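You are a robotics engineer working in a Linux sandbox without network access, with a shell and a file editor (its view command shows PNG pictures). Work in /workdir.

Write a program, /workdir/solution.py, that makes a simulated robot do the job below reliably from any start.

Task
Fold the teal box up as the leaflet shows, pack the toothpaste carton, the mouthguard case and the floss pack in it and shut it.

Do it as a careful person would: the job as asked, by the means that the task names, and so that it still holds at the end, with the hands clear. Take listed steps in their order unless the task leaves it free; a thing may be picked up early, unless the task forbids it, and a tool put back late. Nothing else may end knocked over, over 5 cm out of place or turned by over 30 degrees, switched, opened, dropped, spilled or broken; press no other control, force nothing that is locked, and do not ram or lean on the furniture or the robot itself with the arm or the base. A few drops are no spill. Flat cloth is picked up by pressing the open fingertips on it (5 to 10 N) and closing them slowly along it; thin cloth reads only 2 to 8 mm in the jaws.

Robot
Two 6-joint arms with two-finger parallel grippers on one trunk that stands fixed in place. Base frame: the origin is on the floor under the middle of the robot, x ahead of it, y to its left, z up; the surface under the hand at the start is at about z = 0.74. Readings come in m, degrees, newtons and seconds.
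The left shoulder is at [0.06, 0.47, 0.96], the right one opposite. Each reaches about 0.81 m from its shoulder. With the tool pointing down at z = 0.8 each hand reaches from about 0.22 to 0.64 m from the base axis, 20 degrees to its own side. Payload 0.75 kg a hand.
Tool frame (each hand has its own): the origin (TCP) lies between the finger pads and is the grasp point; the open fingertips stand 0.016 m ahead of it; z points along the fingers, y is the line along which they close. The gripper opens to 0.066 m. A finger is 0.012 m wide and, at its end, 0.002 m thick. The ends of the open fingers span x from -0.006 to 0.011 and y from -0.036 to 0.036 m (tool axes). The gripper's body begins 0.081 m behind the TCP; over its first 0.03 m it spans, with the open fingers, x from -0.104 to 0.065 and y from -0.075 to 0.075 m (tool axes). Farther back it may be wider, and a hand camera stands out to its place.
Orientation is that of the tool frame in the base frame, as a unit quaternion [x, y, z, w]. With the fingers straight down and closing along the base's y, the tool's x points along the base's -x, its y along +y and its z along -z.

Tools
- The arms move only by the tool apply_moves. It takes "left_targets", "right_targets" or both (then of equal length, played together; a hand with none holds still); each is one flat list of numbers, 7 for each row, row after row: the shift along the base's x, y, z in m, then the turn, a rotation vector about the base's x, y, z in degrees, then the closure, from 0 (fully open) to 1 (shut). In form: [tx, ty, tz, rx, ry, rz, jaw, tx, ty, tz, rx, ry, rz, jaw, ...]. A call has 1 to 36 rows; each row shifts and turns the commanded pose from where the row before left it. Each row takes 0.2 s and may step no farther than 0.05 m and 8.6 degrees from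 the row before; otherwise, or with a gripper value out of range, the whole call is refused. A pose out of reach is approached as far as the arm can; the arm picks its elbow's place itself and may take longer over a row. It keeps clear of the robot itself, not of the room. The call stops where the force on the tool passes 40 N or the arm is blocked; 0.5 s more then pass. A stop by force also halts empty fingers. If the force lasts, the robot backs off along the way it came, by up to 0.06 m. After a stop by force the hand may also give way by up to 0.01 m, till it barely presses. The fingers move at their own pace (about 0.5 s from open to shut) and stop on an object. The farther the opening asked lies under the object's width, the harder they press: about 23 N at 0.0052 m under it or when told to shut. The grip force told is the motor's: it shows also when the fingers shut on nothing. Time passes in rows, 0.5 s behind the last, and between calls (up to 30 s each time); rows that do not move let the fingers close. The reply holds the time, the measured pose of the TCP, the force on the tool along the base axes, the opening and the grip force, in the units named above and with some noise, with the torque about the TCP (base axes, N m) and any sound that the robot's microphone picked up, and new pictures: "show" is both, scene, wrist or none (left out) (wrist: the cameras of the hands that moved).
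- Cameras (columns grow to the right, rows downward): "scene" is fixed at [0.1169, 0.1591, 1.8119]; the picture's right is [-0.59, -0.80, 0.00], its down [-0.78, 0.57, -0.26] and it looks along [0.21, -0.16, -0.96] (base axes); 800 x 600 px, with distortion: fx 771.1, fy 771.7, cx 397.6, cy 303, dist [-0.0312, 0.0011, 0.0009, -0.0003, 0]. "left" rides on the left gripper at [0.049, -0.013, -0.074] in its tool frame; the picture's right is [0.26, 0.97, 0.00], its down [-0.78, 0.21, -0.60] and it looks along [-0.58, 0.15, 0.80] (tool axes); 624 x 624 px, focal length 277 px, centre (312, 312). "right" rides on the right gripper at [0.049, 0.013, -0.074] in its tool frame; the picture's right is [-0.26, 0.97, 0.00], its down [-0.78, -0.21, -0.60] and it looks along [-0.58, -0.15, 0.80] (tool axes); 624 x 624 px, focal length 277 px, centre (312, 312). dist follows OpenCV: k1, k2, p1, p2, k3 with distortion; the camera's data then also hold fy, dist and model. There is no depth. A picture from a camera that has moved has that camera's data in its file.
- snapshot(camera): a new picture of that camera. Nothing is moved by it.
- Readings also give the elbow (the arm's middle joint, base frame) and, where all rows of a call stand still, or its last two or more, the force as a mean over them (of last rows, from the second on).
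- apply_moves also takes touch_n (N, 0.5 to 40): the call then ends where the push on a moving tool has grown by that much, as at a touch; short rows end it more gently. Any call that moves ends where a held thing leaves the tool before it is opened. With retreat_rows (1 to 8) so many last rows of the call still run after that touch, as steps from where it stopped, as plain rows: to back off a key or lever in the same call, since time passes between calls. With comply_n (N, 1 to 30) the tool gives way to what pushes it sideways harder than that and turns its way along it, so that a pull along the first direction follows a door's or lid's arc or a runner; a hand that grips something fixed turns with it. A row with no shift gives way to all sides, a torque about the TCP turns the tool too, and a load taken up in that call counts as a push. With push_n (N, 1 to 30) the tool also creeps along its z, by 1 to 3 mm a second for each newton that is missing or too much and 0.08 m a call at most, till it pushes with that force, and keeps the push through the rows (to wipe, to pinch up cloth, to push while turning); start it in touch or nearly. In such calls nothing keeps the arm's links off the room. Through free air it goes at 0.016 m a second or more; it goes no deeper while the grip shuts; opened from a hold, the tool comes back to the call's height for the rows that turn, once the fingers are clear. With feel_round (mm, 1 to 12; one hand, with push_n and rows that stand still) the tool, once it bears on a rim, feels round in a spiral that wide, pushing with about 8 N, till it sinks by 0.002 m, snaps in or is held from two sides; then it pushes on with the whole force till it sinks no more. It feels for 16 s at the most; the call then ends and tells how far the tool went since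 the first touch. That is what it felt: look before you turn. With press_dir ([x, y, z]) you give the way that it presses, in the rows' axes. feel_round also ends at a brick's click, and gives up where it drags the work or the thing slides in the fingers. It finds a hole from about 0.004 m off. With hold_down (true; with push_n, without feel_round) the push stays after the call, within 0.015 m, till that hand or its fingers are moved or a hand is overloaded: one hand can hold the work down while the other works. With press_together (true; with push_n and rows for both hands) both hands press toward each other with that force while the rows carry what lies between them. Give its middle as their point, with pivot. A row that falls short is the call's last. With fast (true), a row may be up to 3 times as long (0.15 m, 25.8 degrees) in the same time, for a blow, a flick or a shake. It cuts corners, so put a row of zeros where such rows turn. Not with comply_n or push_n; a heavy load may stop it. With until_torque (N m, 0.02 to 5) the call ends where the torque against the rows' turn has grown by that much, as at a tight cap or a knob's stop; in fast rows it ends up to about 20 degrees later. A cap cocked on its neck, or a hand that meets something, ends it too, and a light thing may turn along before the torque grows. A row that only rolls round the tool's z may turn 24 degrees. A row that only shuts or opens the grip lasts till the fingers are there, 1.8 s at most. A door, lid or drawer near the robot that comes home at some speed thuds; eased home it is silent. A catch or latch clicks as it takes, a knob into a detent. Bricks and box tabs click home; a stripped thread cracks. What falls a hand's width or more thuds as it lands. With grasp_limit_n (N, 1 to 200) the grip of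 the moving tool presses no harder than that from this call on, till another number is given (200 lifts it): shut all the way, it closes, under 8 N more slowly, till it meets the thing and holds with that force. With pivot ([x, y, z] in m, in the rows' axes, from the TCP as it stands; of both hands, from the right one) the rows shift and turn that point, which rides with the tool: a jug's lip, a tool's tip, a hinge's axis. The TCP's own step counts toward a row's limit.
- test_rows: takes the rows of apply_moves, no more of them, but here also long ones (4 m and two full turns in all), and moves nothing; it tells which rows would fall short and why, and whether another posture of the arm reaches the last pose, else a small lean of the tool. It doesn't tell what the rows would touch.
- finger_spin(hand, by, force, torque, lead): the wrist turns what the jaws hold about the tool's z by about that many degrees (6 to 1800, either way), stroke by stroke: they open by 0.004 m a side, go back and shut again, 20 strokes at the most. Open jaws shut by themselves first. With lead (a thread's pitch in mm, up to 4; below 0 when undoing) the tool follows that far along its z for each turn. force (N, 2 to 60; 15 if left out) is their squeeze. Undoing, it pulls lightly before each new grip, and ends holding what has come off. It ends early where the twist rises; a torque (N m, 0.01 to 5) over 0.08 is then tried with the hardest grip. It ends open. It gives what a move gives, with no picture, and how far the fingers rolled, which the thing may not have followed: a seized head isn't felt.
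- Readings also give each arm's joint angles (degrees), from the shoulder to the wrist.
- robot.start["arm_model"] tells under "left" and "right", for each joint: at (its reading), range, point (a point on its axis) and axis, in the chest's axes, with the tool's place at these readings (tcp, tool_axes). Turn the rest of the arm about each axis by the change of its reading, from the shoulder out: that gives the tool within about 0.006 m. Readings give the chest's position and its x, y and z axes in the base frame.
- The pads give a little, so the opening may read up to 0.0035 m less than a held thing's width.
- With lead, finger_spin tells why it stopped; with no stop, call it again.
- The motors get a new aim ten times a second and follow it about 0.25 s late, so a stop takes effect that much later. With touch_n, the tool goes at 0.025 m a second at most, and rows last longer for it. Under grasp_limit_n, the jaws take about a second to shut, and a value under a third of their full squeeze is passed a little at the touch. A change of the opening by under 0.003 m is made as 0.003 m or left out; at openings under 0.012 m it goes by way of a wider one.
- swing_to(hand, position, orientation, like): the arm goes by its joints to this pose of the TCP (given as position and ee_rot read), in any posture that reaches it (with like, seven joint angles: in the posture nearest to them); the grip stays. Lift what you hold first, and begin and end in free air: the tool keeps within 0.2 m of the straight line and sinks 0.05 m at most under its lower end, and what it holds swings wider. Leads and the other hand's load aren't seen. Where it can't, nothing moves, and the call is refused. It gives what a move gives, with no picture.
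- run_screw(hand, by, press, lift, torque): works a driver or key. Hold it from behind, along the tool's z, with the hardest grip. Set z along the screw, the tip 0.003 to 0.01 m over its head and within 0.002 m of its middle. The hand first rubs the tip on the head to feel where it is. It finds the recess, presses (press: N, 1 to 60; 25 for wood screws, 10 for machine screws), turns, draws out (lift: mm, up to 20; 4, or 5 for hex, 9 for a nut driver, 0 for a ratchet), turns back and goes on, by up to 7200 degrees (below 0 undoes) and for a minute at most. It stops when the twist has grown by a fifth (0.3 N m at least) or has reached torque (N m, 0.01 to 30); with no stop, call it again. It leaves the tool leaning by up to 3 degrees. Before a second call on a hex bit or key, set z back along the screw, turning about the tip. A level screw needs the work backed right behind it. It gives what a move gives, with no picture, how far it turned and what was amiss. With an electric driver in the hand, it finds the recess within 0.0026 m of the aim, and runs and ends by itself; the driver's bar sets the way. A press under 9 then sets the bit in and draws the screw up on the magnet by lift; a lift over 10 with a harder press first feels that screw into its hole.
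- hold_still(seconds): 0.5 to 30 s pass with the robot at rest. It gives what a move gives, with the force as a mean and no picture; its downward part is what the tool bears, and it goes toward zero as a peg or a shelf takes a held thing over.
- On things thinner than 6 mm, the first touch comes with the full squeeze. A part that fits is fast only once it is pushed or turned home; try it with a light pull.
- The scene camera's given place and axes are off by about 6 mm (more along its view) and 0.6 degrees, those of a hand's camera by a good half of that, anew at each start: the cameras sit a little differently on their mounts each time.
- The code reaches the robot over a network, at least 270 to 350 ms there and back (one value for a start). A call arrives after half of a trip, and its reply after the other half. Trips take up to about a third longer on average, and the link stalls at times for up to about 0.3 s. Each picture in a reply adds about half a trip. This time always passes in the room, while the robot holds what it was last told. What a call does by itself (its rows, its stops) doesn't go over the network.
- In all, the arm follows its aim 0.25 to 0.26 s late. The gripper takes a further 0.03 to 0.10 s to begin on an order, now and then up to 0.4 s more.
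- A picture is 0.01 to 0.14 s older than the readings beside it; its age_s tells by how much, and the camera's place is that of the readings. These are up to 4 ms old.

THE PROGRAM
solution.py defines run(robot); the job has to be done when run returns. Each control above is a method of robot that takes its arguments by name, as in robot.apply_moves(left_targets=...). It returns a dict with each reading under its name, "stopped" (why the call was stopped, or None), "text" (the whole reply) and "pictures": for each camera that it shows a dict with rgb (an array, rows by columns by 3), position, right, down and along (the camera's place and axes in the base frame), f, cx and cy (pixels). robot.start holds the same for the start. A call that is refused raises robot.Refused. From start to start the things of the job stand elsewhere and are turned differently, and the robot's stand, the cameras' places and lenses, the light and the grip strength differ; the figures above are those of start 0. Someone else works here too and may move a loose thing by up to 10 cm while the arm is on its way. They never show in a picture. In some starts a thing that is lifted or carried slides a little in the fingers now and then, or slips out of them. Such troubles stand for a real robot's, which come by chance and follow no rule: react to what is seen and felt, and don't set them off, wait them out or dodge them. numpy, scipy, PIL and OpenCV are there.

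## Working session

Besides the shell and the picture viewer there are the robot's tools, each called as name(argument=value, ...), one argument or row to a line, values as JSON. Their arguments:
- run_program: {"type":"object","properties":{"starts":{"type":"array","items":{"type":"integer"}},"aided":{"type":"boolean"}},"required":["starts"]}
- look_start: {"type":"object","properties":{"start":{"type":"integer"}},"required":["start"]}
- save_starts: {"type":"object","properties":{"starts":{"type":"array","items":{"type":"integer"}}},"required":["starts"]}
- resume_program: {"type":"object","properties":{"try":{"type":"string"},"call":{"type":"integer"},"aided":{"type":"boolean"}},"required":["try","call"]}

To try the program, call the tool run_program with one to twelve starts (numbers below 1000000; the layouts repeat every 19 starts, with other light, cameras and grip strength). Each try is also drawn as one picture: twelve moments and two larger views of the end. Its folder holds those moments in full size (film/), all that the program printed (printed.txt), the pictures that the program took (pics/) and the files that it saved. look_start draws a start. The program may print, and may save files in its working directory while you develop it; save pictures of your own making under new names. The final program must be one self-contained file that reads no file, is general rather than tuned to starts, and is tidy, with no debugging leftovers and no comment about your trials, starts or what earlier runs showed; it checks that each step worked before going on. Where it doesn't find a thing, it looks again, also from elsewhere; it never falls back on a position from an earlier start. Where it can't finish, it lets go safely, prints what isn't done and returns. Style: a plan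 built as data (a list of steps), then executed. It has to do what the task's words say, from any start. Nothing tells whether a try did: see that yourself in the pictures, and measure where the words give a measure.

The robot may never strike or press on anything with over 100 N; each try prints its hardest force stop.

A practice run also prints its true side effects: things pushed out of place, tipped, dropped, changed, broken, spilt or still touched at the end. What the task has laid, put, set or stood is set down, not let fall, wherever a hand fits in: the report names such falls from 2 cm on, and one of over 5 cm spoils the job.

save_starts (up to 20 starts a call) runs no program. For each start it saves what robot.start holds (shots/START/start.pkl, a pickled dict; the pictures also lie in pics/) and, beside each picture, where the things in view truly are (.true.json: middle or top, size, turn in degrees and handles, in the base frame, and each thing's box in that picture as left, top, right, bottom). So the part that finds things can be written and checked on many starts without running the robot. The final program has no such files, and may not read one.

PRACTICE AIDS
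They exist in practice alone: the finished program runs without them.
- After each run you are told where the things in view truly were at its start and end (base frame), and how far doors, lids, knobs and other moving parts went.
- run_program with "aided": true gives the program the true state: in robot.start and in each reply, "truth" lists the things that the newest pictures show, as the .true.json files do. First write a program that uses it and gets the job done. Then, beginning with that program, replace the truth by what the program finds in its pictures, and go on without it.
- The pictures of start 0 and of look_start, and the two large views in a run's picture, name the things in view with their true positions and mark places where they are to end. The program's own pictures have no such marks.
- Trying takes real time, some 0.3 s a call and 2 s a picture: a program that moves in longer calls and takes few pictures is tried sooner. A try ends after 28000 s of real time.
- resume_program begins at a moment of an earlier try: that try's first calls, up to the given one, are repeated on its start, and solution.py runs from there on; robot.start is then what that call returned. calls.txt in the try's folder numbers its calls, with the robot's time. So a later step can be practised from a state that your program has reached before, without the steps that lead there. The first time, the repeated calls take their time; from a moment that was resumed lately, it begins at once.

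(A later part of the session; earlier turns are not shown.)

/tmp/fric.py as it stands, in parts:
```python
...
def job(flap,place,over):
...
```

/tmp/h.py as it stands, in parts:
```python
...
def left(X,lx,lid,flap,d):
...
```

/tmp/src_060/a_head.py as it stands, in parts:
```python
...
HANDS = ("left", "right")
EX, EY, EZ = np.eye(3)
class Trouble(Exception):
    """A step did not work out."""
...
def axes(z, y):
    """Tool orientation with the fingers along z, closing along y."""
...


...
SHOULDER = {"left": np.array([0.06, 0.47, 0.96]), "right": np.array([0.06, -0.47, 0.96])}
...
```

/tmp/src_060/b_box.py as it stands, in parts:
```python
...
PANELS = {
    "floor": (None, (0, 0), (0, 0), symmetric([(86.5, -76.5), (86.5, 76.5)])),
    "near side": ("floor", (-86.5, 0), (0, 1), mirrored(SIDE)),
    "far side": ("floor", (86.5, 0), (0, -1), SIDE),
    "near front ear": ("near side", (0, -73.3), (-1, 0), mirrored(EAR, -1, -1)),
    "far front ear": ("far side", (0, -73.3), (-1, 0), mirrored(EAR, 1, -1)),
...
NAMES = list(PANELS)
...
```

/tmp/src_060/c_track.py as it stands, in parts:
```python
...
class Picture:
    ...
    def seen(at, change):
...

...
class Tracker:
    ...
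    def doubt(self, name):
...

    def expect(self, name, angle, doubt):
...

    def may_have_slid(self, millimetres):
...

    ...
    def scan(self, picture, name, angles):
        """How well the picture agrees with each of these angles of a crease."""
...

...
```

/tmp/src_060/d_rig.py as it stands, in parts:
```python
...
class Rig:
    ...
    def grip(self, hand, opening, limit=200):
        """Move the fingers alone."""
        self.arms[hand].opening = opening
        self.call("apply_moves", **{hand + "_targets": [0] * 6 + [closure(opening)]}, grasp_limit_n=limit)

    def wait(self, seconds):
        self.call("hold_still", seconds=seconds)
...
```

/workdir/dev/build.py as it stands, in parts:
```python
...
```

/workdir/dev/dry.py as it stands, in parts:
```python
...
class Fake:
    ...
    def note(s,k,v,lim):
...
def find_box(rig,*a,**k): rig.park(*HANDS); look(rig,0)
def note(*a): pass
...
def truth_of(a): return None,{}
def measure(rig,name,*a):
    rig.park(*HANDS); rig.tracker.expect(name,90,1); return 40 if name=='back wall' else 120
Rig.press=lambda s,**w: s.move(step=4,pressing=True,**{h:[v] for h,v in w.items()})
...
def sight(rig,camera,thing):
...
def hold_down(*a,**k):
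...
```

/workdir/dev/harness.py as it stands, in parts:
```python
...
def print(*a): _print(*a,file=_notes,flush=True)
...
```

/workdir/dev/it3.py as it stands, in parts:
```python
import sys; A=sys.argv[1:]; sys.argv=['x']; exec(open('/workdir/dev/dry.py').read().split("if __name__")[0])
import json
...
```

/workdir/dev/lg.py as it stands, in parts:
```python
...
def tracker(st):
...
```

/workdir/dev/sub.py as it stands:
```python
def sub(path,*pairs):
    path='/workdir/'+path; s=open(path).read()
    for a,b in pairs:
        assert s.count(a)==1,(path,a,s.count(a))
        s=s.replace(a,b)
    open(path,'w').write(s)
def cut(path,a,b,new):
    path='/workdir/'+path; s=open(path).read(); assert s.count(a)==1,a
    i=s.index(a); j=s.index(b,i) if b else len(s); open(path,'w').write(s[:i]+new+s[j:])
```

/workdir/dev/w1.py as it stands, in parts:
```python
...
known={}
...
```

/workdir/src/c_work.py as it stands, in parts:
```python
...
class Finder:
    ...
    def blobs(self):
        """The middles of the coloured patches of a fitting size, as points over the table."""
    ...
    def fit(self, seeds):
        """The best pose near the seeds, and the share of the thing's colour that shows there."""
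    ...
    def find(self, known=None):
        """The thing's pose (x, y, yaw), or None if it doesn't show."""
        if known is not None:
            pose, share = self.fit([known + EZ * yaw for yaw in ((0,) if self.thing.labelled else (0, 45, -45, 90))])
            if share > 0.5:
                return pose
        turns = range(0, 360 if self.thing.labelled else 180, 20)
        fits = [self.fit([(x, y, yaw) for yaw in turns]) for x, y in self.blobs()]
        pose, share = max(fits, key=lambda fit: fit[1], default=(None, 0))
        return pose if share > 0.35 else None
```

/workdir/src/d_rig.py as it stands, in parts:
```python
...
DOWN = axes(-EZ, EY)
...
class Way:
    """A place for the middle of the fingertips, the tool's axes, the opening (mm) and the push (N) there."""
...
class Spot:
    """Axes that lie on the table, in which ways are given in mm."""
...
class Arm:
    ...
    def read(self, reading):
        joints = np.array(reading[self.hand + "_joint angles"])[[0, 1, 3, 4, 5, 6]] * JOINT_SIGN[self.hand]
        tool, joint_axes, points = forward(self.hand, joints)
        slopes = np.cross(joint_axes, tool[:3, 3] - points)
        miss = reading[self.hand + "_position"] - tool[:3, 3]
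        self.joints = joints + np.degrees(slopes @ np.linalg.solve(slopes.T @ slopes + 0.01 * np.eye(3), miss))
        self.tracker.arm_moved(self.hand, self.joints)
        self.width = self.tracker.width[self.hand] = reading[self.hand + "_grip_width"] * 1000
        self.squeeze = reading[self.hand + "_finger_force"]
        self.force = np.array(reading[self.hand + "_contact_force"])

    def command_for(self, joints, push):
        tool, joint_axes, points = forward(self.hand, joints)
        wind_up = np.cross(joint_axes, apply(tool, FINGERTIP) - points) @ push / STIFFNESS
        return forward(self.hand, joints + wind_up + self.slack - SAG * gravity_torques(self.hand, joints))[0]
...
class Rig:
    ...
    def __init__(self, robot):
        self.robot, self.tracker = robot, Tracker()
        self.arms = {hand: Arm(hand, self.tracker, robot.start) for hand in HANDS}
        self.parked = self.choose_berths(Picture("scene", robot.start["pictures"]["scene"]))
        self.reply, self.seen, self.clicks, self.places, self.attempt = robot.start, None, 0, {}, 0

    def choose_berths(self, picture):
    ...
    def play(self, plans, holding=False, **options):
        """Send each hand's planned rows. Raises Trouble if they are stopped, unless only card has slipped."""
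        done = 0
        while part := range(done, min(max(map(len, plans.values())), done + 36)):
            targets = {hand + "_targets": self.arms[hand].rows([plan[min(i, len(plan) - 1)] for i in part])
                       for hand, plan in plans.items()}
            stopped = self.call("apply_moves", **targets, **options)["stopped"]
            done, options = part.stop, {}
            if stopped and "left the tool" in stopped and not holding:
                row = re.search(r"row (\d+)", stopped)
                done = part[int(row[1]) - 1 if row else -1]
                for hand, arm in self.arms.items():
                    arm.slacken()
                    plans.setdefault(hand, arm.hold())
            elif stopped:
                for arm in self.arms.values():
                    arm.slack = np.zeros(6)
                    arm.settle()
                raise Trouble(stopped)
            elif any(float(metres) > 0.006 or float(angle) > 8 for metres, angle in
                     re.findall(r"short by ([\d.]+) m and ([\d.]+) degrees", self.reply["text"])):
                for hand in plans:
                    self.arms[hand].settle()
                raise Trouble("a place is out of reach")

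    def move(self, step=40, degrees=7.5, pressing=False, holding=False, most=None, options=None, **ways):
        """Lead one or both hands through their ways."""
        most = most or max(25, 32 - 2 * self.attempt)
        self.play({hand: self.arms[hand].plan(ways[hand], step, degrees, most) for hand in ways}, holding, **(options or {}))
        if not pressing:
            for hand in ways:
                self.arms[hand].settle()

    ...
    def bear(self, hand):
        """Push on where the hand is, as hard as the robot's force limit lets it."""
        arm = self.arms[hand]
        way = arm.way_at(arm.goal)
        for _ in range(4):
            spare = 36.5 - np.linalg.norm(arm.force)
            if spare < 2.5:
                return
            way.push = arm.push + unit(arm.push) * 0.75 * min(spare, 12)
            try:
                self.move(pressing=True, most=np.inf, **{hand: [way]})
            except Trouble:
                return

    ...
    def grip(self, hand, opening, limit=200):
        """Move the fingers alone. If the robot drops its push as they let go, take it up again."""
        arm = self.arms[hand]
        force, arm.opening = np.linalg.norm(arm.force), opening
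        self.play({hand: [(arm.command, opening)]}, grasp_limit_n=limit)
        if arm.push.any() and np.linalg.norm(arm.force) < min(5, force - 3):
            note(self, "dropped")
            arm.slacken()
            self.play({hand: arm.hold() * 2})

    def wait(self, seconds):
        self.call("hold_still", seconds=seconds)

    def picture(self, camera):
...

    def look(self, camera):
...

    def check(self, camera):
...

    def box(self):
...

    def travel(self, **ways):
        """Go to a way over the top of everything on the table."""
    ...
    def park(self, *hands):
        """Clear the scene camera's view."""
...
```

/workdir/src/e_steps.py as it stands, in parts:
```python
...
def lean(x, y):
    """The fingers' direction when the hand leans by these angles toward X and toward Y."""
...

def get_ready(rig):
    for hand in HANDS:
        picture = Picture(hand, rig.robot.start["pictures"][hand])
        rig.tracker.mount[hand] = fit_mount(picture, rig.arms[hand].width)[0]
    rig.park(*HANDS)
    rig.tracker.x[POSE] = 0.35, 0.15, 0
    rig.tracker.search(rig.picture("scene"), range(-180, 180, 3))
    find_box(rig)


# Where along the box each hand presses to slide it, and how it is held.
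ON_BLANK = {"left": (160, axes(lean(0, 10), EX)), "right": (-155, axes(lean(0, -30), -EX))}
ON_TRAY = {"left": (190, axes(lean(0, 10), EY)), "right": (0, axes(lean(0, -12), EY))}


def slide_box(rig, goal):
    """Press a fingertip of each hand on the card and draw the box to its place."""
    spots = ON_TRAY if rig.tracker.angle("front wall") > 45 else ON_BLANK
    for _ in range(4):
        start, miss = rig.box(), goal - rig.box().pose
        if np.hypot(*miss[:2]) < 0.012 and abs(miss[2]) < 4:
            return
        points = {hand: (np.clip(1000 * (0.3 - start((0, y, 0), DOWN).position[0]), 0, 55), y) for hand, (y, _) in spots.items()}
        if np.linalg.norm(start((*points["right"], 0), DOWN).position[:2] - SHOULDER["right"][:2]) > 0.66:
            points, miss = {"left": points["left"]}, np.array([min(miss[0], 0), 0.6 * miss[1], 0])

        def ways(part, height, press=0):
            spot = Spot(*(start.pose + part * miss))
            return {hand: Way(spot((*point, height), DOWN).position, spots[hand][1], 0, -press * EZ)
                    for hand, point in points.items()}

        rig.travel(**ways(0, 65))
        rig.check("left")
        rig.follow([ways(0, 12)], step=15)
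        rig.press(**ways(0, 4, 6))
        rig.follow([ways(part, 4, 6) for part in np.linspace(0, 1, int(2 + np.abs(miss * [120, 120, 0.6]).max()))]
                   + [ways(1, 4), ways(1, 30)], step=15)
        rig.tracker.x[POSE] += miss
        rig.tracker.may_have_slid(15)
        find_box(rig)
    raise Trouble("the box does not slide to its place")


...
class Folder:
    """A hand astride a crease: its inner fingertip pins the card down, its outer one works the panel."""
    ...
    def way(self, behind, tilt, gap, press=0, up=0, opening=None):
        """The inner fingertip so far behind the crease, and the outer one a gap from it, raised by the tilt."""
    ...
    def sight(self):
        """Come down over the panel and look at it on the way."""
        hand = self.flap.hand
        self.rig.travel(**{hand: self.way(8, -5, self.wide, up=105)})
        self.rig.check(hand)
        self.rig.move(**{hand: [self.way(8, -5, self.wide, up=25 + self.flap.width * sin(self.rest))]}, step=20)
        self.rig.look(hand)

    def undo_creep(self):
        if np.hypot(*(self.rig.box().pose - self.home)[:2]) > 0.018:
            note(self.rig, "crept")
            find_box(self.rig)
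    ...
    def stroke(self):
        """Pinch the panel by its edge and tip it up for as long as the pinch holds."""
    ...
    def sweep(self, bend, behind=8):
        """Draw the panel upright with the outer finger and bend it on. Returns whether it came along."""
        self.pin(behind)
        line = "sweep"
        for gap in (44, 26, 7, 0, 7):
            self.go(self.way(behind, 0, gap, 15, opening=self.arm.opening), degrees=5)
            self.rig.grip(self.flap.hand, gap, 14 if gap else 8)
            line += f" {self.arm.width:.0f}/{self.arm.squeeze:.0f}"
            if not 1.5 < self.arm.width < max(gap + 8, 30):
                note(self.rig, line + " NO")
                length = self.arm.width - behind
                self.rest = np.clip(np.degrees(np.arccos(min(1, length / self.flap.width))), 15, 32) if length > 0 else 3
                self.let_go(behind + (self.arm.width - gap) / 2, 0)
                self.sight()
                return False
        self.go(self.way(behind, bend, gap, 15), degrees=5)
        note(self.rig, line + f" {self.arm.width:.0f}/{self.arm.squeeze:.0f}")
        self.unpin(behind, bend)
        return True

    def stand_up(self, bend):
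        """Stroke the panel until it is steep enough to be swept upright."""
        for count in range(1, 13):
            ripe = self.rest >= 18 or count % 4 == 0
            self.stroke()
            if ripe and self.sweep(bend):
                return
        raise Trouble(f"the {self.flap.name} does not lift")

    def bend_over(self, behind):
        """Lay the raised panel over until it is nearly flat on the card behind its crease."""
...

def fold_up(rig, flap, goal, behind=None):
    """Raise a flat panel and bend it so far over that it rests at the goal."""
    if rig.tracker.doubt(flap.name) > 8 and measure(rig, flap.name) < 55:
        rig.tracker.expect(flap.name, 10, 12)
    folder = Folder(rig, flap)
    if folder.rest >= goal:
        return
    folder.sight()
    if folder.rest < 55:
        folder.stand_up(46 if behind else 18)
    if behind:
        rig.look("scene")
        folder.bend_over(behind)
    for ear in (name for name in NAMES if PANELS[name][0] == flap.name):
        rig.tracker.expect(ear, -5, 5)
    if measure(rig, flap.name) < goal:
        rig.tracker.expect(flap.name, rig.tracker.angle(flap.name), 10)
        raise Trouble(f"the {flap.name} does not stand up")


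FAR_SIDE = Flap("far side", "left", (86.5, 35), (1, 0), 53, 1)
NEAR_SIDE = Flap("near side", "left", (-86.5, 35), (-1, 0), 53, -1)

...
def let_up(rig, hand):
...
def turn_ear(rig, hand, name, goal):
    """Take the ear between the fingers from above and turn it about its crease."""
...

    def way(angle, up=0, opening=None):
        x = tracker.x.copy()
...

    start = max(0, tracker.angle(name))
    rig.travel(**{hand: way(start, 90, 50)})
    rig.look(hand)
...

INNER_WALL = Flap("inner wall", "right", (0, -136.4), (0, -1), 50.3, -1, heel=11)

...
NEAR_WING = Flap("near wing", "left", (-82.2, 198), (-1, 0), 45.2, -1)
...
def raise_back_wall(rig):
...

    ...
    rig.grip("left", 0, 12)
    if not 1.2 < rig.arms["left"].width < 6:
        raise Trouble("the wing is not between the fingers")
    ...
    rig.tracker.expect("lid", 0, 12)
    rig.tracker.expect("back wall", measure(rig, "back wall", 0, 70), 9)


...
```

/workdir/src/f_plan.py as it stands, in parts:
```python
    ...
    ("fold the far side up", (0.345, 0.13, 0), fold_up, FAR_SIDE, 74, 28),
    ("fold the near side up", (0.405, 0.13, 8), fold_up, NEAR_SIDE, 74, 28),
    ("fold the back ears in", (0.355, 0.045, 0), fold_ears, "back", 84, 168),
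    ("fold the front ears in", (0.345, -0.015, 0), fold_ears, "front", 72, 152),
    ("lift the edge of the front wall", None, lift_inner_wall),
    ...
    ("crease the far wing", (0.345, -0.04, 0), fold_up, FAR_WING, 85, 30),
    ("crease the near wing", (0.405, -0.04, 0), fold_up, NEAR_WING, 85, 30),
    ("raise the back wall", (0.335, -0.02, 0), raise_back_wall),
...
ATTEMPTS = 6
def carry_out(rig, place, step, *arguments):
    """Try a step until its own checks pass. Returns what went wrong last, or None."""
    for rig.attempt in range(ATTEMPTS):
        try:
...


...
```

```bash
cd /workdir && cp -r src /tmp/src_063 && cat > /tmp/e.py <<'EOF'
exec(open('/workdir/dev/sub.py').read())
cut('src/d_rig.py','''        """Move the fingers alone. If the robot drops''','    def wait(self','''        """Move the fingers alone."""
        self.arms[hand].opening = opening
        self.play({hand: [(self.arms[hand].command, opening)]}, grasp_limit_n=limit)

''')
sub('src/d_rig.py',
("        self.reply, self.seen, self.clicks, self.places, self.attempt = robot.start, None, 0, {}, 0\n",
 "        self.reply, self.seen, self.places = robot.start, None, {}\n        self.clicks, self.attempt, self.stops = 0, 0, 0\n"),
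("            elif stopped:\n                for arm","            elif stopped:\n                self.stops += 1\n                for arm"),
("most = most or max(25, 32 - 2 * self.attempt)","most = most or max(26, 32 - 2 * self.stops)"),
("        self.force = np.array(reading[self.hand + \"_contact_force\"])\n","        self.force = np.array(reading[self.hand + \"_contact_force\"])\n\n    def holds_card(self):\n        return 1.2 < self.width < 6\n"))
sub('src/f_plan.py',
("    for rig.attempt in range(ATTEMPTS):","    rig.stops = 0\n    for rig.attempt in range(ATTEMPTS):"),
("(0.405, 0.13, 8), fold_up","(0.405, 0.16, 10), fold_up"),
("(0.405, -0.04, 0), fold_up","(0.395, 0.06, 0), fold_up"),
('fold_ears, "back", 84, 168','fold_ears, "back", 168'),('fold_ears, "front", 72, 152','fold_ears, "front", 152'))
cut('src/c_work.py','''        if known is not None:
            pose, share''',None,'''        period, pose, share = 360 if self.thing.labelled else 180, None, 0
        if known is not None:
            pose, share = self.fit([known + EZ * yaw for yaw in ((0,) if self.thing.labelled else (0, 45, -45, 90))])
        if share <= 0.5:
            fits = [self.fit([(x, y, yaw) for yaw in range(0, period, 20)]) for x, y in self.blobs()]
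            pose, share = max(fits, key=lambda fit: fit[1], default=(None, 0))
        if share <= 0.35:
            return None
        return pose if known is None else pose - EZ * period * round((pose[2] - known[2]) / period)
''')
sub('src/e_steps.py',
('''# Where along the box each hand presses to slide it, and how it is held.
ON_BLANK = {"left": (160, axes(lean(0, 10), EX)), "right": (-155, axes(lean(0, -30), -EX))}
ON_TRAY = {"left": (190, axes(lean(0, 10), EY)), "right": (0, axes(lean(0, -12), EY))}
''','''# Where along the box each hand presses to slide it, how far it leans toward Y, and how its fingers close.
ON_BLANK = {"left": (160, 10, EX), "right": (-155, -30, -EX)}
ON_TRAY = {"left": (190, 10, EY), "right": (0, -12, EY)}
'''),
('''    for _ in range(4):
        start, miss = rig.box(), goal''','''    for _ in range(6):
        start, miss = rig.box(), goal'''),
("for hand, (y, _) in spots.items()}","for hand, (y, *_) in spots.items()}"),
('''        def ways(part, height, press=0):
            spot = Spot(*(start.pose + part * miss))
            return {hand: Way(spot((*point, height), DOWN).position, spots[hand][1], 0, -press * EZ)
''','''        outward = {"left": np.interp(start((*points["left"], 0), DOWN).position[0], (0.34, 0.42), (14, 0)), "right": 0}
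        tools = {hand: axes(lean(outward[hand], slant), closing) for hand, (_, slant, closing) in spots.items()}

        def ways(part, height, press=0):
            spot = Spot(*(start.pose + part * miss))
            return {hand: Way(spot((*point, height), DOWN).position, tools[hand], 0, -press * EZ)
'''),
('''        self.rig.look(hand)

    def undo_creep''','''        self.rig.look(hand)
        if self.rig.tracker.doubt(self.flap.name) > 8:
            self.rest = judge(self.rig, self.flap.name)

    def undo_creep'''),
('''            self.stroke()
            if ripe''','''            if self.rest < 40:
                self.stroke()
            if ripe'''),
('''                length = self.arm.width - behind
                self.rest = np.clip(np.degrees(np.arccos(min(1, length / self.flap.width))), 15, 32) if length > 0 else 3
''','''                self.rest = 30
'''),
('''    if not 1.2 < rig.arms["left"].width < 6:''','''    if not rig.arms["left"].holds_card():'''),
('''    rig.tracker.expect("back wall", measure(rig, "back wall", 0, 70), 9)
''','''    find_box(rig)
    judge(rig, "back wall", 0, 70)
'''))
cut('src/e_steps.py','def measure(rig','FAR_SIDE = ','''def fold_up(rig, flap, goal, behind=None):
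    """Raise a flat panel and bend it so far over that it rests at the goal."""
    def stands():
        find_box(rig)
        return judge(rig, flap.name) >= goal

    if not (rig.attempt and stands()):
        folder = Folder(rig, flap)
        folder.sight()
        if folder.rest < 55:
            folder.stand_up(46 if behind else 18)
        if behind:
            rig.look("scene")
            folder.bend_over(behind)
        for ear in (name for name in NAMES if PANELS[name][0] == flap.name):
            rig.tracker.expect(ear, -5, 5)
        if not stands():
            raise Trouble(f"the {flap.name} does not stand up")
    rig.tracker.expect(flap.name, rig.tracker.angle(flap.name), 3)


''')
sub('src/e_steps.py',('''def get_ready(rig):''','''def judge(rig, name, low=0, high=120):
    """The angle of a crease in the last picture."""
    angles = np.arange(low, high + 1, 2.0)
    scores = rig.tracker.scan(rig.seen, name, angles)
    angle = np.median(angles[scores > scores.max() - 3])
    rig.tracker.expect(name, angle, 9)
    note(rig, f"judged {name} {angle} {rig.seen.camera}")
    return angle


def get_ready(rig):'''))
cut('src/e_steps.py','''    start = max(0, tracker.angle(name))
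    rig.travel(**{hand: way(start, 90''','INNER_WALL = ','''    rig.travel(**{hand: way(max(0, tracker.angle(name)), 90, 50)})
    rig.look(hand)
    start = max(0, judge(rig, name, -10, 100) if tracker.doubt(name) > 8 else tracker.angle(name))
    rig.move(**{hand: [way(start, 31)]})
    rig.check(hand)
    tracker.expect(name, 45, 12)
    rig.move(step=15, pressing=True, **{hand: [way(start, 31, 36), way(start)]})
    rig.grip(hand, 0, 20)
    if rig.arms[hand].holds_card():
        rig.move(step=12, pressing=True, **{hand: [way(angle) for angle in np.linspace(start, goal, 20)]})
    if not rig.arms[hand].holds_card():
        raise Trouble(f"the {name} is not between the fingers")
    rig.wait(2)
    rig.move(step=12, pressing=True, **{hand: [way(angle) for angle in np.linspace(goal, 90, 8)]})
    rig.grip(hand, 24)
    rig.move(step=20, **{hand: [way(90, 45)]})
    note(rig, "let go")
    tracker.expect(name, 88, 2)
    tracker.expect(PANELS[name][0], 84, 4)
    tracker.may_have_slid(5)


def fold_ears(rig, end, bend):
    """Bend the two ears of one end so far in that they spring back square."""
    hand, holder, point = ("right", "left", (0, 200)) if end == "front" else ("left", "right", (0, -165))
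    hold_down(rig, holder, point, axes(lean(0, 20 * np.sign(point[1])), EY))
    for name in (f"far {end} ear", f"near {end} ear"):
        if rig.tracker.doubt(name) > 8 or rig.tracker.angle(name) < 70:
            turn_ear(rig, hand, name, bend)
    let_up(rig, holder)
    find_box(rig)


''')
s=open('/workdir/dev/dry.py').read()
s=s.replace('''def measure(rig,name,*a):
    rig.park(*HANDS); rig''','''def judge(rig,name,*a):
    rig''')
open('/workdir/dev/dry.py','w').write(s)
EOF
python3 /tmp/e.py && grep -n "measure(" src/*.py; python3 dev/dry.py 4 | cut -c1-250
```

```text
4 fold_up far side t=187 {}
5 fold_up near side t=294 {'l far side': (4.0, 59), 'l far back ear': (7.7, 60)}
6 fold_ears  t=374 {'hands': (37.3, 22)}
7 fold_ears  t=452 {}
8 lift_inner_wall  t=507 {}
9 lock_front_wall  t=567 {'hands': (20.2, 23), 'r inner wall': (8.3, 19), 'forearm': (19.3, 24)}
10 fold_up flap t=657 {}
11 fold_up far wing t=749 {}
12 fold_up near wing t=857 {'l leaflet': (5.2, 4), 'r q2': (1.0, 4), 'r q3': (-11.0, 5), 'r jump': (-24.9, 5), 'l far wing': (3.8, 59)}
13 raise_back_wall  t=911 {'r jump': (-33.4, 1), 'r q2': (-1.5, 3), 'r q3': (-23.8, 1), 'hands': (27.5, 17), 'forearm': (36.1, 17), 'l flap': (6.5, 17)}
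14 pack toothpaste carton t=935 {'r leaflet': (-29.4, 6), 'r flap': (-1.4, 11), 'r lid': (-1.4, 8), 'r far wing': (-0.5, 8)}
15 pack mouthguard case t=962 {'r lid': (-1.3, 9), 'r flap': (-0.7, 10), 'r far wing': (2.1, 9)}
16 pack floss pack t=989 {'r near wing': (7.6, 10), 'r flap': (0.6, 10)}
17 push_box  t=1005 {'r flap': (-1.4, 3), 'r front wall': (1.3, 3), 'r wall top': (-0.2, 3), 'r inner wall': (1.7, 3), 'r lid': (-1.1, 3)}
'NoneType' object has no attribute 'camera'
18 shut_lid  t=1062 {'l flap': (2.9, 1), 'hands': (28.6, 23)}
```

```bash
cd /workdir && cat > /tmp/e.py <<'EOF'
exec(open('/workdir/dev/sub.py').read())
sub('src/f_plan.py',("(0.395, 0.06, 0), fold_up","(0.39, 0.02, 0), fold_up"))
cut('src/e_steps.py','''        if np.linalg.norm(start((*points["right"], 0), DOWN)''','''        def ways(part, height''','''        left, right = (start((*points[hand], 0), DOWN).position for hand in HANDS)
        outward = {"left": np.interp(left[0], (0.34, 0.42), (14, 0)), "right": -8}
        tools = {hand: axes(lean(outward[hand], slant), closing) for hand, (_, slant, closing) in spots.items()}
        if np.linalg.norm((right - 0.216 * tools["right"][:, 2] - SHOULDER["right"])[:2]) > 0.555:
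            points, miss = {"left": points["left"]}, np.array([min(miss[0], 0), 0.6 * miss[1], 0])

''')
sub('src/e_steps.py',('"right": (0, -12, EY)}','"right": (0, -14, EY)}'))
EOF
python3 /tmp/e.py && python3 dev/dry.py 4 | cut -c1-250 | sed -n '1,10p'; python3 - <<'EOF'
exec(open('/tmp/fric.py').read().split("if __name__")[0])
print(job(NEAR_WING,(0.39,0.02,0),30),job(NEAR_WING,(0.405,0.02,0),30),job(NEAR_SIDE,(0.405,0.16,10),28))
EOF
```

```text
4 fold_up far side t=187 {}
5 fold_up near side t=294 {'l far side': (4.0, 59), 'l far back ear': (7.7, 60)}
6 fold_ears  t=374 {'hands': (37.3, 22)}
7 fold_ears  t=452 {}
8 lift_inner_wall  t=507 {}
9 lock_front_wall  t=567 {'hands': (20.2, 23), 'r inner wall': (8.3, 19), 'forearm': (19.3, 24)}
10 fold_up flap t=656 {}
11 fold_up far wing t=749 {}
12 fold_up near wing t=856 {'l leaflet': (9.5, 4), 'l far wing': (3.8, 59)}
13 raise_back_wall  t=909 {'hands': (27.5, 17), 'forearm': (36.1, 17), 'l flap': (6.5, 17)}
31/30/30/31 31/30/31/31 31/30/31/31
```

```bash
cd /workdir && cat > /tmp/e.py <<'EOF'
exec(open('/workdir/dev/sub.py').read())
sub('src/e_steps.py',('np.interp(left[0], (0.34, 0.42), (14, 0))','np.interp(np.hypot(*(left - SHOULDER["left"])[:2]), (0.28, 0.36), (14, 0))'))
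EOF
python3 /tmp/e.py && python3 dev/dry.py 4 | cut -c1-200 | sed -n '1,10p' | grep -v "{}" ; python3 dev/build.py
```

```text
5 fold_up near side t=294 {'l far side': (4.0, 59), 'l far back ear': (7.7, 60)}
6 fold_ears  t=374 {'hands': (37.3, 22)}
9 lock_front_wall  t=567 {'hands': (20.2, 23), 'r inner wall': (8.3, 19), 'forearm': (19.3, 24)}
12 fold_up near wing t=856 {'l far wing': (3.8, 59)}
13 raise_back_wall  t=909 {'hands': (27.5, 17), 'forearm': (36.1, 17), 'l flap': (6.5, 17)}
```

run_program(
  starts=[200,201,202,203,204,207,216,232,122,208,209,211],
  aided=true,
)

```text
start 200: the program ran to its end; ended at 1782 s after 937 calls; force stops 2, the hardest at 40 N; side effects: none; picture: runs/064_start200/film.png
truly, at the start (base frame, m): teal box middle [0.292, 0.145, 0.741], turned -13.0 degrees; toothpaste carton middle [0.274, -0.095, 0.753], turned -38.0 degrees; teal box inside top [0.293, 0.147, 0.743], turned -13.0 degrees; mouthguard case middle [0.389, -0.179, 0.752], turned -118.0 degrees; floss pack middle [0.459, -0.059, 0.75], turned 105.0 degrees; teal box back wall middle [0.315, 0.246, 0.741], turned to -0.0 degrees (shut 90.0, open 0.0); teal box right side middle [0.403, 0.12, 0.741], turned to -0.0 degrees (shut 90.0, open 0.0); teal box front wall middle [0.27, 0.044, 0.741], turned to -0.0 degrees (shut 90.0, open 0.0); teal box left side middle [0.182, 0.17, 0.741], turned to -0.0 degrees (shut 90.0, open 0.0); teal box right back ear middle [0.425, 0.22, 0.741], turned to 0.0 degrees (shut 90.0, open 0.0); teal box wall top middle [0.263, 0.015, 0.741], turned to -0.0 degrees (shut 90.0, open 0.0); teal box left back ear middle [0.205, 0.27, 0.741], turned to 0.0 degrees (shut 90.0, open 0.0); teal box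 right front ear middle [0.38, 0.02, 0.741], turned to -0.0 degrees (shut 90.0, open 0.0); teal box left front ear middle [0.16, 0.07, 0.741], turned to -0.0 degrees (shut 90.0, open 0.0); teal box inner wall middle [0.257, -0.013, 0.741], turned to -0.0 degrees (shut 90.0, open 0.0); teal box lid middle [0.337, 0.342, 0.741], turned to 0.0 degrees (shut 90.0, open 0.0)
truly, at the end (base frame, m): teal box middle [0.346, 0.101, 0.741], turned 0.0 degrees; toothpaste carton middle [0.346, 0.143, 0.756], turned -1.0 degrees; teal box inside top [0.346, 0.103, 0.743], turned 0.0 degrees; mouthguard case middle [0.37, 0.088, 0.755], turned -91.0 degrees; floss pack middle [0.303, 0.083, 0.753], turned 91.0 degrees; new sieve middle [0.3, -0.6, 0.766], turned -90.0 degrees; teal box left back ear middle [0.288, 0.175, 0.768], turned to 89.8 degrees (shut 90.0, open 0.0); teal box left side middle [0.259, 0.101, 0.768], turned to 89.5 degrees (shut 90.0, open 0.0); teal box lid middle [0.346, 0.108, 0.793], turned to 93.8 degrees (shut 90.0, open 0.0); teal box back wall middle [0.346, 0.179, 0.768], turned to 87.7 degrees (shut 90.0, open 0.0); teal box wall top middle [0.346, 0.028, 0.795], turned to 78.9 degrees (shut 90.0, open 0.0); teal box lid flap middle [0.346, 0.036, 0.769], turned to 86.1 degrees (shut 90.0, open 0.0); teal box inner wall middle [0.346, 0.032, 0.77], turned to 100.2 degrees (shut 90.0, open 0.0); teal box right back ear middle [0.403, 0.175, 0.768], turned to 89.8 degrees (shut 90.0, open 0.0); teal box front wall middle [0.346, 0.024, 0.768], turned to 89.6 degrees (shut 90.0, open 0.0); teal box right lid wing middle [0.428, 0.106, 0.772], turned to 89.7 degrees (shut 90.0, open 0.0)
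truly, parts that move: teal box back wall turns from 90 (shut) to 0 (open) degrees: -0 at the start, -4 to 90.6 on the way, 87.7 at the end; teal box right side turns from 90 (shut) to 0 (open) degrees: -0 at the start, -0 to 146.4 on the way, 88.7 at the end; teal box front wall turns from 90 (shut) to 0 (open) degrees: -0 at the start, -3.7 to 92 on the way, 89.6 at the end; teal box left side turns from 90 (shut) to 0 (open) degrees: -0 at the start, -0 to 142.4 on the way, 89.5 at the end; teal box right back ear turns from 90 (shut) to 0 (open) degrees: 0 at the start, -22.1 to 160.7 on the way, 89.8 at the end; teal box wall top turns from 90 (shut) to 0 (open) degrees: -0 at the start, -4.6 to 80.6 on the way, 78.9 at the end; teal box left back ear turns from 90 (shut) to 0 (open) degrees: 0 at the start, -14.4 to 162.8 on the way, 89.8 at the end; teal box right front ear turns from 90 (shut) to 0 (open) degrees: -0 at the start, -22 to 151.4 on the way, 89.6 at the end

start 201: the program ran to its end; ended at 1809 s after 903 calls; force stops 0; side effects: none; picture: runs/064_start201/film.png
truly, at the start (base frame, m): teal box middle [0.355, 0.193, 0.741], turned -10.0 degrees; toothpaste carton middle [0.434, -0.107, 0.753], turned 1.0 degrees; teal box inside top [0.355, 0.194, 0.743], turned -10.0 degrees; mouthguard case middle [0.394, -0.281, 0.752], turned -67.0 degrees; floss pack middle [0.48, -0.013, 0.75], turned -10.0 degrees; teal box front wall middle [0.337, 0.091, 0.741], turned to -0.0 degrees (shut 90.0, open 0.0); teal box wall top middle [0.332, 0.061, 0.741], turned to -0.0 degrees (shut 90.0, open 0.0); teal box left side middle [0.243, 0.212, 0.741], turned to -0.0 degrees (shut 90.0, open 0.0); teal box left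 front ear middle [0.226, 0.11, 0.741], turned to -0.0 degrees (shut 90.0, open 0.0); teal box inner wall middle [0.327, 0.032, 0.741], turned to -0.0 degrees (shut 90.0, open 0.0); teal box right side middle [0.466, 0.174, 0.741], turned to -0.0 degrees (shut 90.0, open 0.0); teal box right front ear middle [0.449, 0.073, 0.741], turned to -0.0 degrees (shut 90.0, open 0.0); teal box back wall middle [0.372, 0.294, 0.741], turned to -0.0 degrees (shut 90.0, open 0.0); teal box left back ear middle [0.26, 0.313, 0.741], turned to 0.0 degrees (shut 90.0, open 0.0); teal box right back ear middle [0.483, 0.275, 0.741], turned to 0.0 degrees (shut 90.0, open 0.0); teal box lid middle [0.388, 0.391, 0.741], turned to 0.0 degrees (shut 90.0, open 0.0)
truly, at the end (base frame, m): teal box middle [0.348, 0.101, 0.741], turned -1.0 degrees; toothpaste carton middle [0.348, 0.139, 0.756], turned 0.0 degrees; teal box inside top [0.348, 0.103, 0.743], turned -1.0 degrees; mouthguard case middle [0.37, 0.085, 0.755], turned 88.0 degrees; floss pack middle [0.308, 0.085, 0.753], turned 0.0 degrees; new sieve middle [0.3, -0.6, 0.766], turned -90.0 degrees
truly, parts that move: teal box front wall turns from 90 (shut) to 0 (open) degrees: -0 at the start, -2.6 to 91.2 on the way, 89.5 at the end; teal box wall top turns from 90 (shut) to 0 (open) degrees: -0 at the start, -0.8 to 90.5 on the way, 90.2 at the end; teal box left side turns from 90 (shut) to 0 (open) degrees: -0 at the start, -0 to 143.7 on the way, 89.4 at the end; teal box left front ear turns from 90 (shut) to 0 (open) degrees: -0 at the start, -16 to 152 on the way, 89.6 at the end; teal box inner wall turns from 90 (shut) to 0 (open) degrees: -0 at the start, -0 to 125.4 on the way, 89.1 at the end; teal box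 right side turns from 90 (shut) to 0 (open) degrees: -0 at the start, -0 to 144.6 on the way, 89.4 at the end; teal box right front ear turns from 90 (shut) to 0 (open) degrees: -0 at the start, -18 to 151.2 on the way, 89.6 at the end; teal box back wall turns from 90 (shut) to 0 (open) degrees: -0 at the start, -1.4 to 90.6 on the way, 87.7 at the end

start 202: the program ran to its end; ended at 1850 s after 953 calls; force stops 2, the hardest at 46 N; side effects: none; picture: runs/064_start202/film.png
truly, at the start (base frame, m): teal box middle [0.291, 0.146, 0.741], turned -8.0 degrees; toothpaste carton middle [0.318, -0.112, 0.753], turned -42.0 degrees; teal box inside top [0.291, 0.147, 0.743], turned -8.0 degrees; mouthguard case middle [0.308, -0.273, 0.752], turned 175.0 degrees; floss pack middle [0.458, -0.119, 0.75], turned 171.0 degrees; teal box inner wall middle [0.27, -0.015, 0.741], turned to -0.0 degrees (shut 90.0, open 0.0); teal box right front ear middle [0.39, 0.029, 0.741], turned to -0.0 degrees (shut 90.0, open 0.0); teal box wall top middle [0.273, 0.014, 0.741], turned to -0.0 degrees (shut 90.0, open 0.0); teal box front wall middle [0.277, 0.043, 0.741], turned to -0.0 degrees (shut 90.0, open 0.0); teal box left front ear middle [0.165, 0.059, 0.741], turned to -0.0 degrees (shut 90.0, open 0.0); teal box left side middle [0.179, 0.161, 0.741], turned to -0.0 degrees (shut 90.0, open 0.0); teal box right side middle [0.403, 0.131, 0.741], turned to -0.0 degrees (shut 90.0, open 0.0); teal box back wall middle [0.305, 0.248, 0.741], turned to -0.0 degrees (shut 90.0, open 0.0); teal box left back ear middle [0.193, 0.262, 0.741], turned to 0.0 degrees (shut 90.0, open 0.0); teal box right back ear middle [0.417, 0.232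, 0.741], turned to 0.0 degrees (shut 90.0, open 0.0); teal box lid middle [0.318, 0.345, 0.741], turned to 0.0 degrees (shut 90.0, open 0.0)
truly, at the end (base frame, m): teal box middle [0.349, 0.107, 0.741], turned 0.0 degrees; toothpaste carton middle [0.343, 0.146, 0.756], turned 0.0 degrees; teal box inside top [0.349, 0.109, 0.743], turned 0.0 degrees; mouthguard case middle [0.372, 0.089, 0.755], turned -91.0 degrees; floss pack middle [0.309, 0.091, 0.753], turned -177.0 degrees; new sieve middle [0.25, -0.65, 0.766], turned -90.0 degrees
truly, parts that move: teal box inner wall turns from 90 (shut) to 0 (open) degrees: -0 at the start, -0 to 126 on the way, 89.5 at the end; teal box right front ear turns from 90 (shut) to 0 (open) degrees: -0 at the start, -22.4 to 150.8 on the way, 89.6 at the end; teal box wall top turns from 90 (shut) to 0 (open) degrees: -0 at the start, -0.1 to 91 on the way, 89.8 at the end; teal box front wall turns from 90 (shut) to 0 (open) degrees: -0 at the start, -2.2 to 90.8 on the way, 89.5 at the end; teal box left front ear turns from 90 (shut) to 0 (open) degrees: -0 at the start, -24.5 to 152.1 on the way, 89.6 at the end; teal box left side turns from 90 (shut) to 0 (open) degrees: -0 at the start, -0 to 147 on the way, 89.7 at the end; teal box right side turns from 90 (shut) to 0 (open) degrees: -0 at the start, -0 to 145.3 on the way, 89.7 at the end; teal box back wall turns from 90 (shut) to 0 (open) degrees: -0 at the start, -1.5 to 90.6 on the way, 87.8 at the end

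start 203: the program ran to its end; ended at 1801 s after 943 calls; force stops 0; side effects: none; picture: runs/064_start203/film.png
truly, at the start (base frame, m): teal box middle [0.323, 0.225, 0.741], turned 20.0 degrees; toothpaste carton middle [0.364, -0.02, 0.753], turned -157.0 degrees; teal box inside top [0.322, 0.226, 0.743], turned 20.0 degrees; mouthguard case middle [0.397, -0.22, 0.752], turned -10.0 degrees; floss pack middle [0.503, -0.118, 0.75], turned -171.0 degrees; teal box left front ear middle [0.253, 0.089, 0.741], turned to -0.0 degrees (shut 90.0, open 0.0); teal box front wall middle [0.359, 0.128, 0.741], turned to -0.0 degrees (shut 90.0, open 0.0); teal box left side middle [0.217, 0.185, 0.741], turned to 0.0 degrees (shut 90.0, open 0.0); teal box wall top middle [0.369, 0.1, 0.741], turned to -0.0 degrees (shut 90.0, open 0.0); teal box inner wall middle [0.38, 0.072, 0.741], turned to -0.0 degrees (shut 90.0, open 0.0); teal box left back ear middle [0.181, 0.281, 0.741], turned to 0.0 degrees (shut 90.0, open 0.0); teal box right front ear middle [0.464, 0.168, 0.741], turned to -0.0 degrees (shut 90.0, open 0.0); teal box back wall middle [0.287, 0.321, 0.741], turned to -0.0 degrees (shut 90.0, open 0.0); teal box right side middle [0.429, 0.264, 0.741], turned to -0.0 degrees (shut 90.0, open 0.0); teal box right back ear middle [0.393, 0.36, 0.741], turned to 0.0 degrees (shut 90.0, open 0.0); teal box left lid wing middle [0.155, 0.38, 0.741], turned to 0.0 degrees (shut 90.0, open 0.0)
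truly, at the end (base frame, m): teal box middle [0.35, 0.1, 0.741], turned -1.0 degrees; toothpaste carton middle [0.346, 0.14, 0.756], turned -2.0 degrees; teal box inside top [0.35, 0.101, 0.743], turned -1.0 degrees; mouthguard case middle [0.374, 0.09, 0.768], turned 88.0 degrees; floss pack middle [0.309, 0.088, 0.753], turned 180.0 degrees; new sieve middle [0.3, -0.55, 0.766], turned -90.0 degrees
truly, parts that move: teal box left front ear turns from 90 (shut) to 0 (open) degrees: -0 at the start, -17.1 to 151.7 on the way, 89.6 at the end; teal box front wall turns from 90 (shut) to 0 (open) degrees: -0 at the start, -5.7 to 91.2 on the way, 89.5 at the end; teal box left side turns from 90 (shut) to 0 (open) degrees: 0 at the start, 0 to 144.4 on the way, 89.4 at the end; teal box wall top turns from 90 (shut) to 0 (open) degrees: -0 at the start, -0.1 to 91.9 on the way, 90.9 at the end; teal box inner wall turns from 90 (shut) to 0 (open) degrees: -0 at the start, -0 to 123.3 on the way, 88.3 at the end; teal box left back ear turns from 90 (shut) to 0 (open) degrees: 0 at the start, -17.3 to 163.9 on the way, 89.5 at the end; teal box right front ear turns from 90 (shut) to 0 (open) degrees: -0 at the start, -14.6 to 150.8 on the way, 89.6 at the end; teal box back wall turns from 90 (shut) to 0 (open) degrees: -0 at the start, -1.9 to 90.5 on the way, 87.7 at the end

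start 204: the program ran to its end; ended at 1840 s after 968 calls; force stops 1, the hardest at 42 N; side effects: none; picture: runs/064_start204/film.png
truly, at the start (base frame, m): teal box middle [0.402, 0.191, 0.741], turned 0.0 degrees; toothpaste carton middle [0.314, -0.082, 0.753], turned -24.0 degrees; teal box inside top [0.402, 0.193, 0.743], turned 0.0 degrees; mouthguard case middle [0.494, -0.255, 0.752], turned -143.0 degrees; floss pack middle [0.492, -0.065, 0.75], turned 40.0 degrees; teal box left side middle [0.289, 0.191, 0.741], turned to -0.0 degrees (shut 90.0, open 0.0); teal box front wall middle [0.403, 0.088, 0.741], turned to -0.0 degrees (shut 90.0, open 0.0); teal box back wall middle [0.402, 0.295, 0.741], turned to -0.0 degrees (shut 90.0, open 0.0); teal box wall top middle [0.403, 0.058, 0.741], turned to -0.0 degrees (shut 90.0, open 0.0); teal box left front ear middle [0.29, 0.088, 0.741], turned to -0.0 degrees (shut 90.0, open 0.0); teal box right side middle [0.515, 0.192, 0.741], turned to -0.0 degrees (shut 90.0, open 0.0); teal box left back ear middle [0.289, 0.293, 0.741], turned to 0.0 degrees (shut 90.0, open 0.0); teal box inner wall middle [0.403, 0.029, 0.741], turned to -0.0 degrees (shut 90.0, open 0.0); teal box right front ear middle [0.516, 0.09, 0.741], turned to -0.0 degrees (shut 90.0, open 0.0); teal box right back ear middle [0.515, 0.295, 0.741], turned to 0.0 degrees (shut 90.0, open 0.0); teal box lid middle [0.401, 0.393, 0.741], turned to 0.0 degrees (shut 90.0, open 0.0)
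truly, at the end (base frame, m): teal box middle [0.34, 0.102, 0.741], turned -1.0 degrees; toothpaste carton middle [0.339, 0.141, 0.756], turned -180.0 degrees; teal box inside top [0.34, 0.103, 0.743], turned -1.0 degrees; mouthguard case middle [0.359, 0.087, 0.755], turned -94.0 degrees; floss pack middle [0.303, 0.085, 0.753], turned 93.0 degrees; new sieve middle [0.35, -0.6, 0.766], turned -90.0 degrees
truly, parts that move: teal box left side turns from 90 (shut) to 0 (open) degrees: -0 at the start, -0 to 144.1 on the way, 89.5 at the end; teal box front wall turns from 90 (shut) to 0 (open) degrees: -0 at the start, -1.9 to 90.6 on the way, 89.5 at the end; teal box back wall turns from 90 (shut) to 0 (open) degrees: -0 at the start, -3.4 to 90.5 on the way, 87.7 at the end; teal box wall top turns from 90 (shut) to 0 (open) degrees: -0 at the start, -0.3 to 87.2 on the way, 86.8 at the end; teal box left front ear turns from 90 (shut) to 0 (open) degrees: -0 at the start, -16.4 to 151 on the way, 89.6 at the end; teal box right side turns from 90 (shut) to 0 (open) degrees: -0 at the start, -0 to 146.7 on the way, 89.5 at the end; teal box left back ear turns from 90 (shut) to 0 (open) degrees: 0 at the start, -16.7 to 162.3 on the way, 89.6 at the end; teal box inner wall turns from 90 (shut) to 0 (open) degrees: -0 at the start, -0 to 124.2 on the way, 92.4 at the end

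start 207: the program ran to its end; ended at 1878 s after 971 calls; force stops 1, the hardest at 45 N; side effects: none; picture: runs/064_start207/film.png
truly, at the start (base frame, m): teal box middle [0.3, 0.05, 0.741], turned 7.0 degrees; toothpaste carton middle [0.227, -0.228, 0.753], turned 95.0 degrees; teal box inside top [0.3, 0.051, 0.743], turned 7.0 degrees; mouthguard case middle [0.385, -0.273, 0.752], turned -102.0 degrees; floss pack middle [0.417, -0.183, 0.75], turned -33.0 degrees; teal box right side middle [0.412, 0.064, 0.741], turned to -0.0 degrees (shut 90.0, open 0.0); teal box front wall middle [0.313, -0.053, 0.741], turned to -0.0 degrees (shut 90.0, open 0.0); teal box right front ear middle [0.425, -0.038, 0.741], turned to -0.0 degrees (shut 90.0, open 0.0); teal box wall top middle [0.317, -0.083, 0.741], turned to -0.0 degrees (shut 90.0, open 0.0); teal box inner wall middle [0.321, -0.112, 0.741], turned to -0.0 degrees (shut 90.0, open 0.0); teal box back wall middle [0.287, 0.152, 0.741], turned to -0.0 degrees (shut 90.0, open 0.0); teal box right back ear middle [0.399, 0.166, 0.741], turned to 0.0 degrees (shut 90.0, open 0.0); teal box left side middle [0.188, 0.035, 0.741], turned to -0.0 degrees (shut 90.0, open 0.0); teal box left front ear middle [0.201, -0.066, 0.741], turned to -0.0 degrees (shut 90.0, open 0.0); leaflet middle [0.631, -0.006, 0.873], turned -101.0 degrees; teal box left back ear middle [0.175, 0.137, 0.741], turned to 0.0 degrees (shut 90.0, open 0.0)
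truly, at the end (base frame, m): teal box middle [0.352, 0.101, 0.741], turned 0.0 degrees; toothpaste carton middle [0.351, 0.142, 0.756], turned -1.0 degrees; teal box inside top [0.352, 0.102, 0.743], turned 0.0 degrees; mouthguard case middle [0.373, 0.086, 0.755], turned -90.0 degrees; floss pack middle [0.307, 0.084, 0.753], turned -90.0 degrees; new sieve middle [0.25, -0.7, 0.766], turned -90.0 degrees
truly, parts that move: teal box right side turns from 90 (shut) to 0 (open) degrees: -0 at the start, -0 to 146.5 on the way, 89.5 at the end; teal box front wall turns from 90 (shut) to 0 (open) degrees: -0 at the start, -2.8 to 90.6 on the way, 89.5 at the end; teal box right front ear turns from 90 (shut) to 0 (open) degrees: -0 at the start, -24.9 to 150.8 on the way, 89.6 at the end; teal box wall top turns from 90 (shut) to 0 (open) degrees: -0 at the start, -3.5 to 90.7 on the way, 90.1 at the end; teal box inner wall turns from 90 (shut) to 0 (open) degrees: -0 at the start, -0 to 117.6 on the way, 89.1 at the end; teal box back wall turns from 90 (shut) to 0 (open) degrees: -0 at the start, -2.7 to 90.6 on the way, 87.7 at the end; teal box right back ear turns from 90 (shut) to 0 (open) degrees: 0 at the start, -24.9 to 161.6 on the way, 93.5 at the end; teal box left side turns from 90 (shut) to 0 (open) degrees: -0 at the start, -0 to 146.5 on the way, 89.5 at the end

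start 216: the program ran to its end; ended at 1066 s after 570 calls; force stops 2, the hardest at 40 N; side effects: wj kit inner is still touched; wj kit flap is still touched; picture: runs/064_start216/film.png
truly, at the start (base frame, m): teal box middle [0.266, 0.201, 0.741], turned 6.0 degrees; toothpaste carton middle [0.293, -0.041, 0.753], turned -143.0 degrees; teal box inside top [0.266, 0.202, 0.743], turned 6.0 degrees; mouthguard case middle [0.416, -0.15, 0.752], turned 56.0 degrees; floss pack middle [0.503, -0.056, 0.75], turned 111.0 degrees; teal box inner wall middle [0.282, 0.039, 0.741], turned to -0.0 degrees (shut 90.0, open 0.0); teal box wall top middle [0.279, 0.068, 0.741], turned to -0.0 degrees (shut 90.0, open 0.0); teal box front wall middle [0.277, 0.098, 0.741], turned to -0.0 degrees (shut 90.0, open 0.0); teal box right front ear middle [0.389, 0.11, 0.741], turned to -0.0 degrees (shut 90.0, open 0.0); teal box right side middle [0.379, 0.212, 0.741], turned to -0.0 degrees (shut 90.0, open 0.0); teal box left front ear middle [0.164, 0.088, 0.741], turned to -0.0 degrees (shut 90.0, open 0.0); teal box right back ear middle [0.369, 0.314, 0.741], turned to 0.0 degrees (shut 90.0, open 0.0); teal box back wall middle [0.256, 0.303, 0.741], turned to -0.0 degrees (shut 90.0, open 0.0); teal box left side middle [0.154, 0.19, 0.741], turned to -0.0 degrees (shut 90.0, open 0.0); teal box lid middle [0.247, 0.401, 0.741], turned to 0.0 degrees (shut 90.0, open 0.0); teal box right lid wing middle [0.348, 0.414, 0.741], turned to 0.0 degrees (shut 90.0, open 0.0)
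truly, at the end (base frame, m): teal box middle [0.267, -0.402, 0.933], turned 45.0 degrees; toothpaste carton middle [0.533, -0.39, 0.753], turned -90.0 degrees; mouthguard case middle [0.423, -0.442, 0.752], turned -2.0 degrees; floss pack middle [0.3, -0.335, 0.75], turned 180.0 degrees; teal box inner wall middle [0.25, -0.524, 1.008], turned to 30.6 degrees (shut 90.0, open 0.0); teal box right front ear middle [0.284, -0.445, 1.025], turned to 84.2 degrees (shut 90.0, open 0.0); teal box wall top middle [0.272, -0.516, 0.991], turned to 17.2 degrees (shut 90.0, open 0.0); teal box front wall middle [0.279, -0.493, 0.975], turned to 28.8 degrees (shut 90.0, open 0.0); teal box lid middle [0.223, -0.22, 0.859], turned to -0.6 degrees (shut 90.0, open 0.0); teal box lid flap middle [0.203, -0.135, 0.824], turned to -0.4 degrees (shut 90.0, open 0.0); teal box left lid wing middle [0.178, -0.26, 0.777], turned to 0.8 degrees (shut 90.0, open 0.0); teal box left front ear middle [0.231, -0.497, 0.925], turned to 86.4 degrees (shut 90.0, open 0.0); teal box right side middle [0.283, -0.364, 1.018], turned to 80.2 degrees (shut 90.0, open 0.0); teal box right lid wing middle [0.266, -0.173, 0.94], turned to 0.2 degrees (shut 90.0, open 0.0); teal box back wall middle [0.244, -0.308, 0.895], turned to -0.8 degrees (shut 90.0, open 0.0); teal box left back ear middle [0.197, -0.363, 0.872], turned to 90.1 degrees (shut 90.0, open 0.0)
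truly, parts that move: teal box inner wall turns from 90 (shut) to 0 (open) degrees: -0 at the start, -0.2 to 125 on the way, 30.6 at the end; teal box wall top turns from 90 (shut) to 0 (open) degrees: -0 at the start, -4.9 to 59.9 on the way, 17.2 at the end; teal box front wall turns from 90 (shut) to 0 (open) degrees: -0 at the start, -2.4 to 91.3 on the way, 28.8 at the end; teal box right front ear turns from 90 (shut) to 0 (open) degrees: -0 at the start, -6.3 to 150.8 on the way, 84.2 at the end; teal box right side turns from 90 (shut) to 0 (open) degrees: -0 at the start, -0 to 139.3 on the way, 80.2 at the end; teal box left front ear turns from 90 (shut) to 0 (open) degrees: -0 at the start, -13.3 to 151.8 on the way, 86.4 at the end; teal box right back ear turns from 90 (shut) to 0 (open) degrees: 0 at the start, -6.4 to 161.4 on the way, 83 at the end; teal box back wall turns from 90 (shut) to 0 (open) degrees: -0 at the start, -1.6 to 2 on the way, -0.8 at the end

start 232: the program ran to its end; ended at 1738 s after 906 calls; force stops 2, the hardest at 40 N; side effects: none; picture: runs/064_start232/film.png
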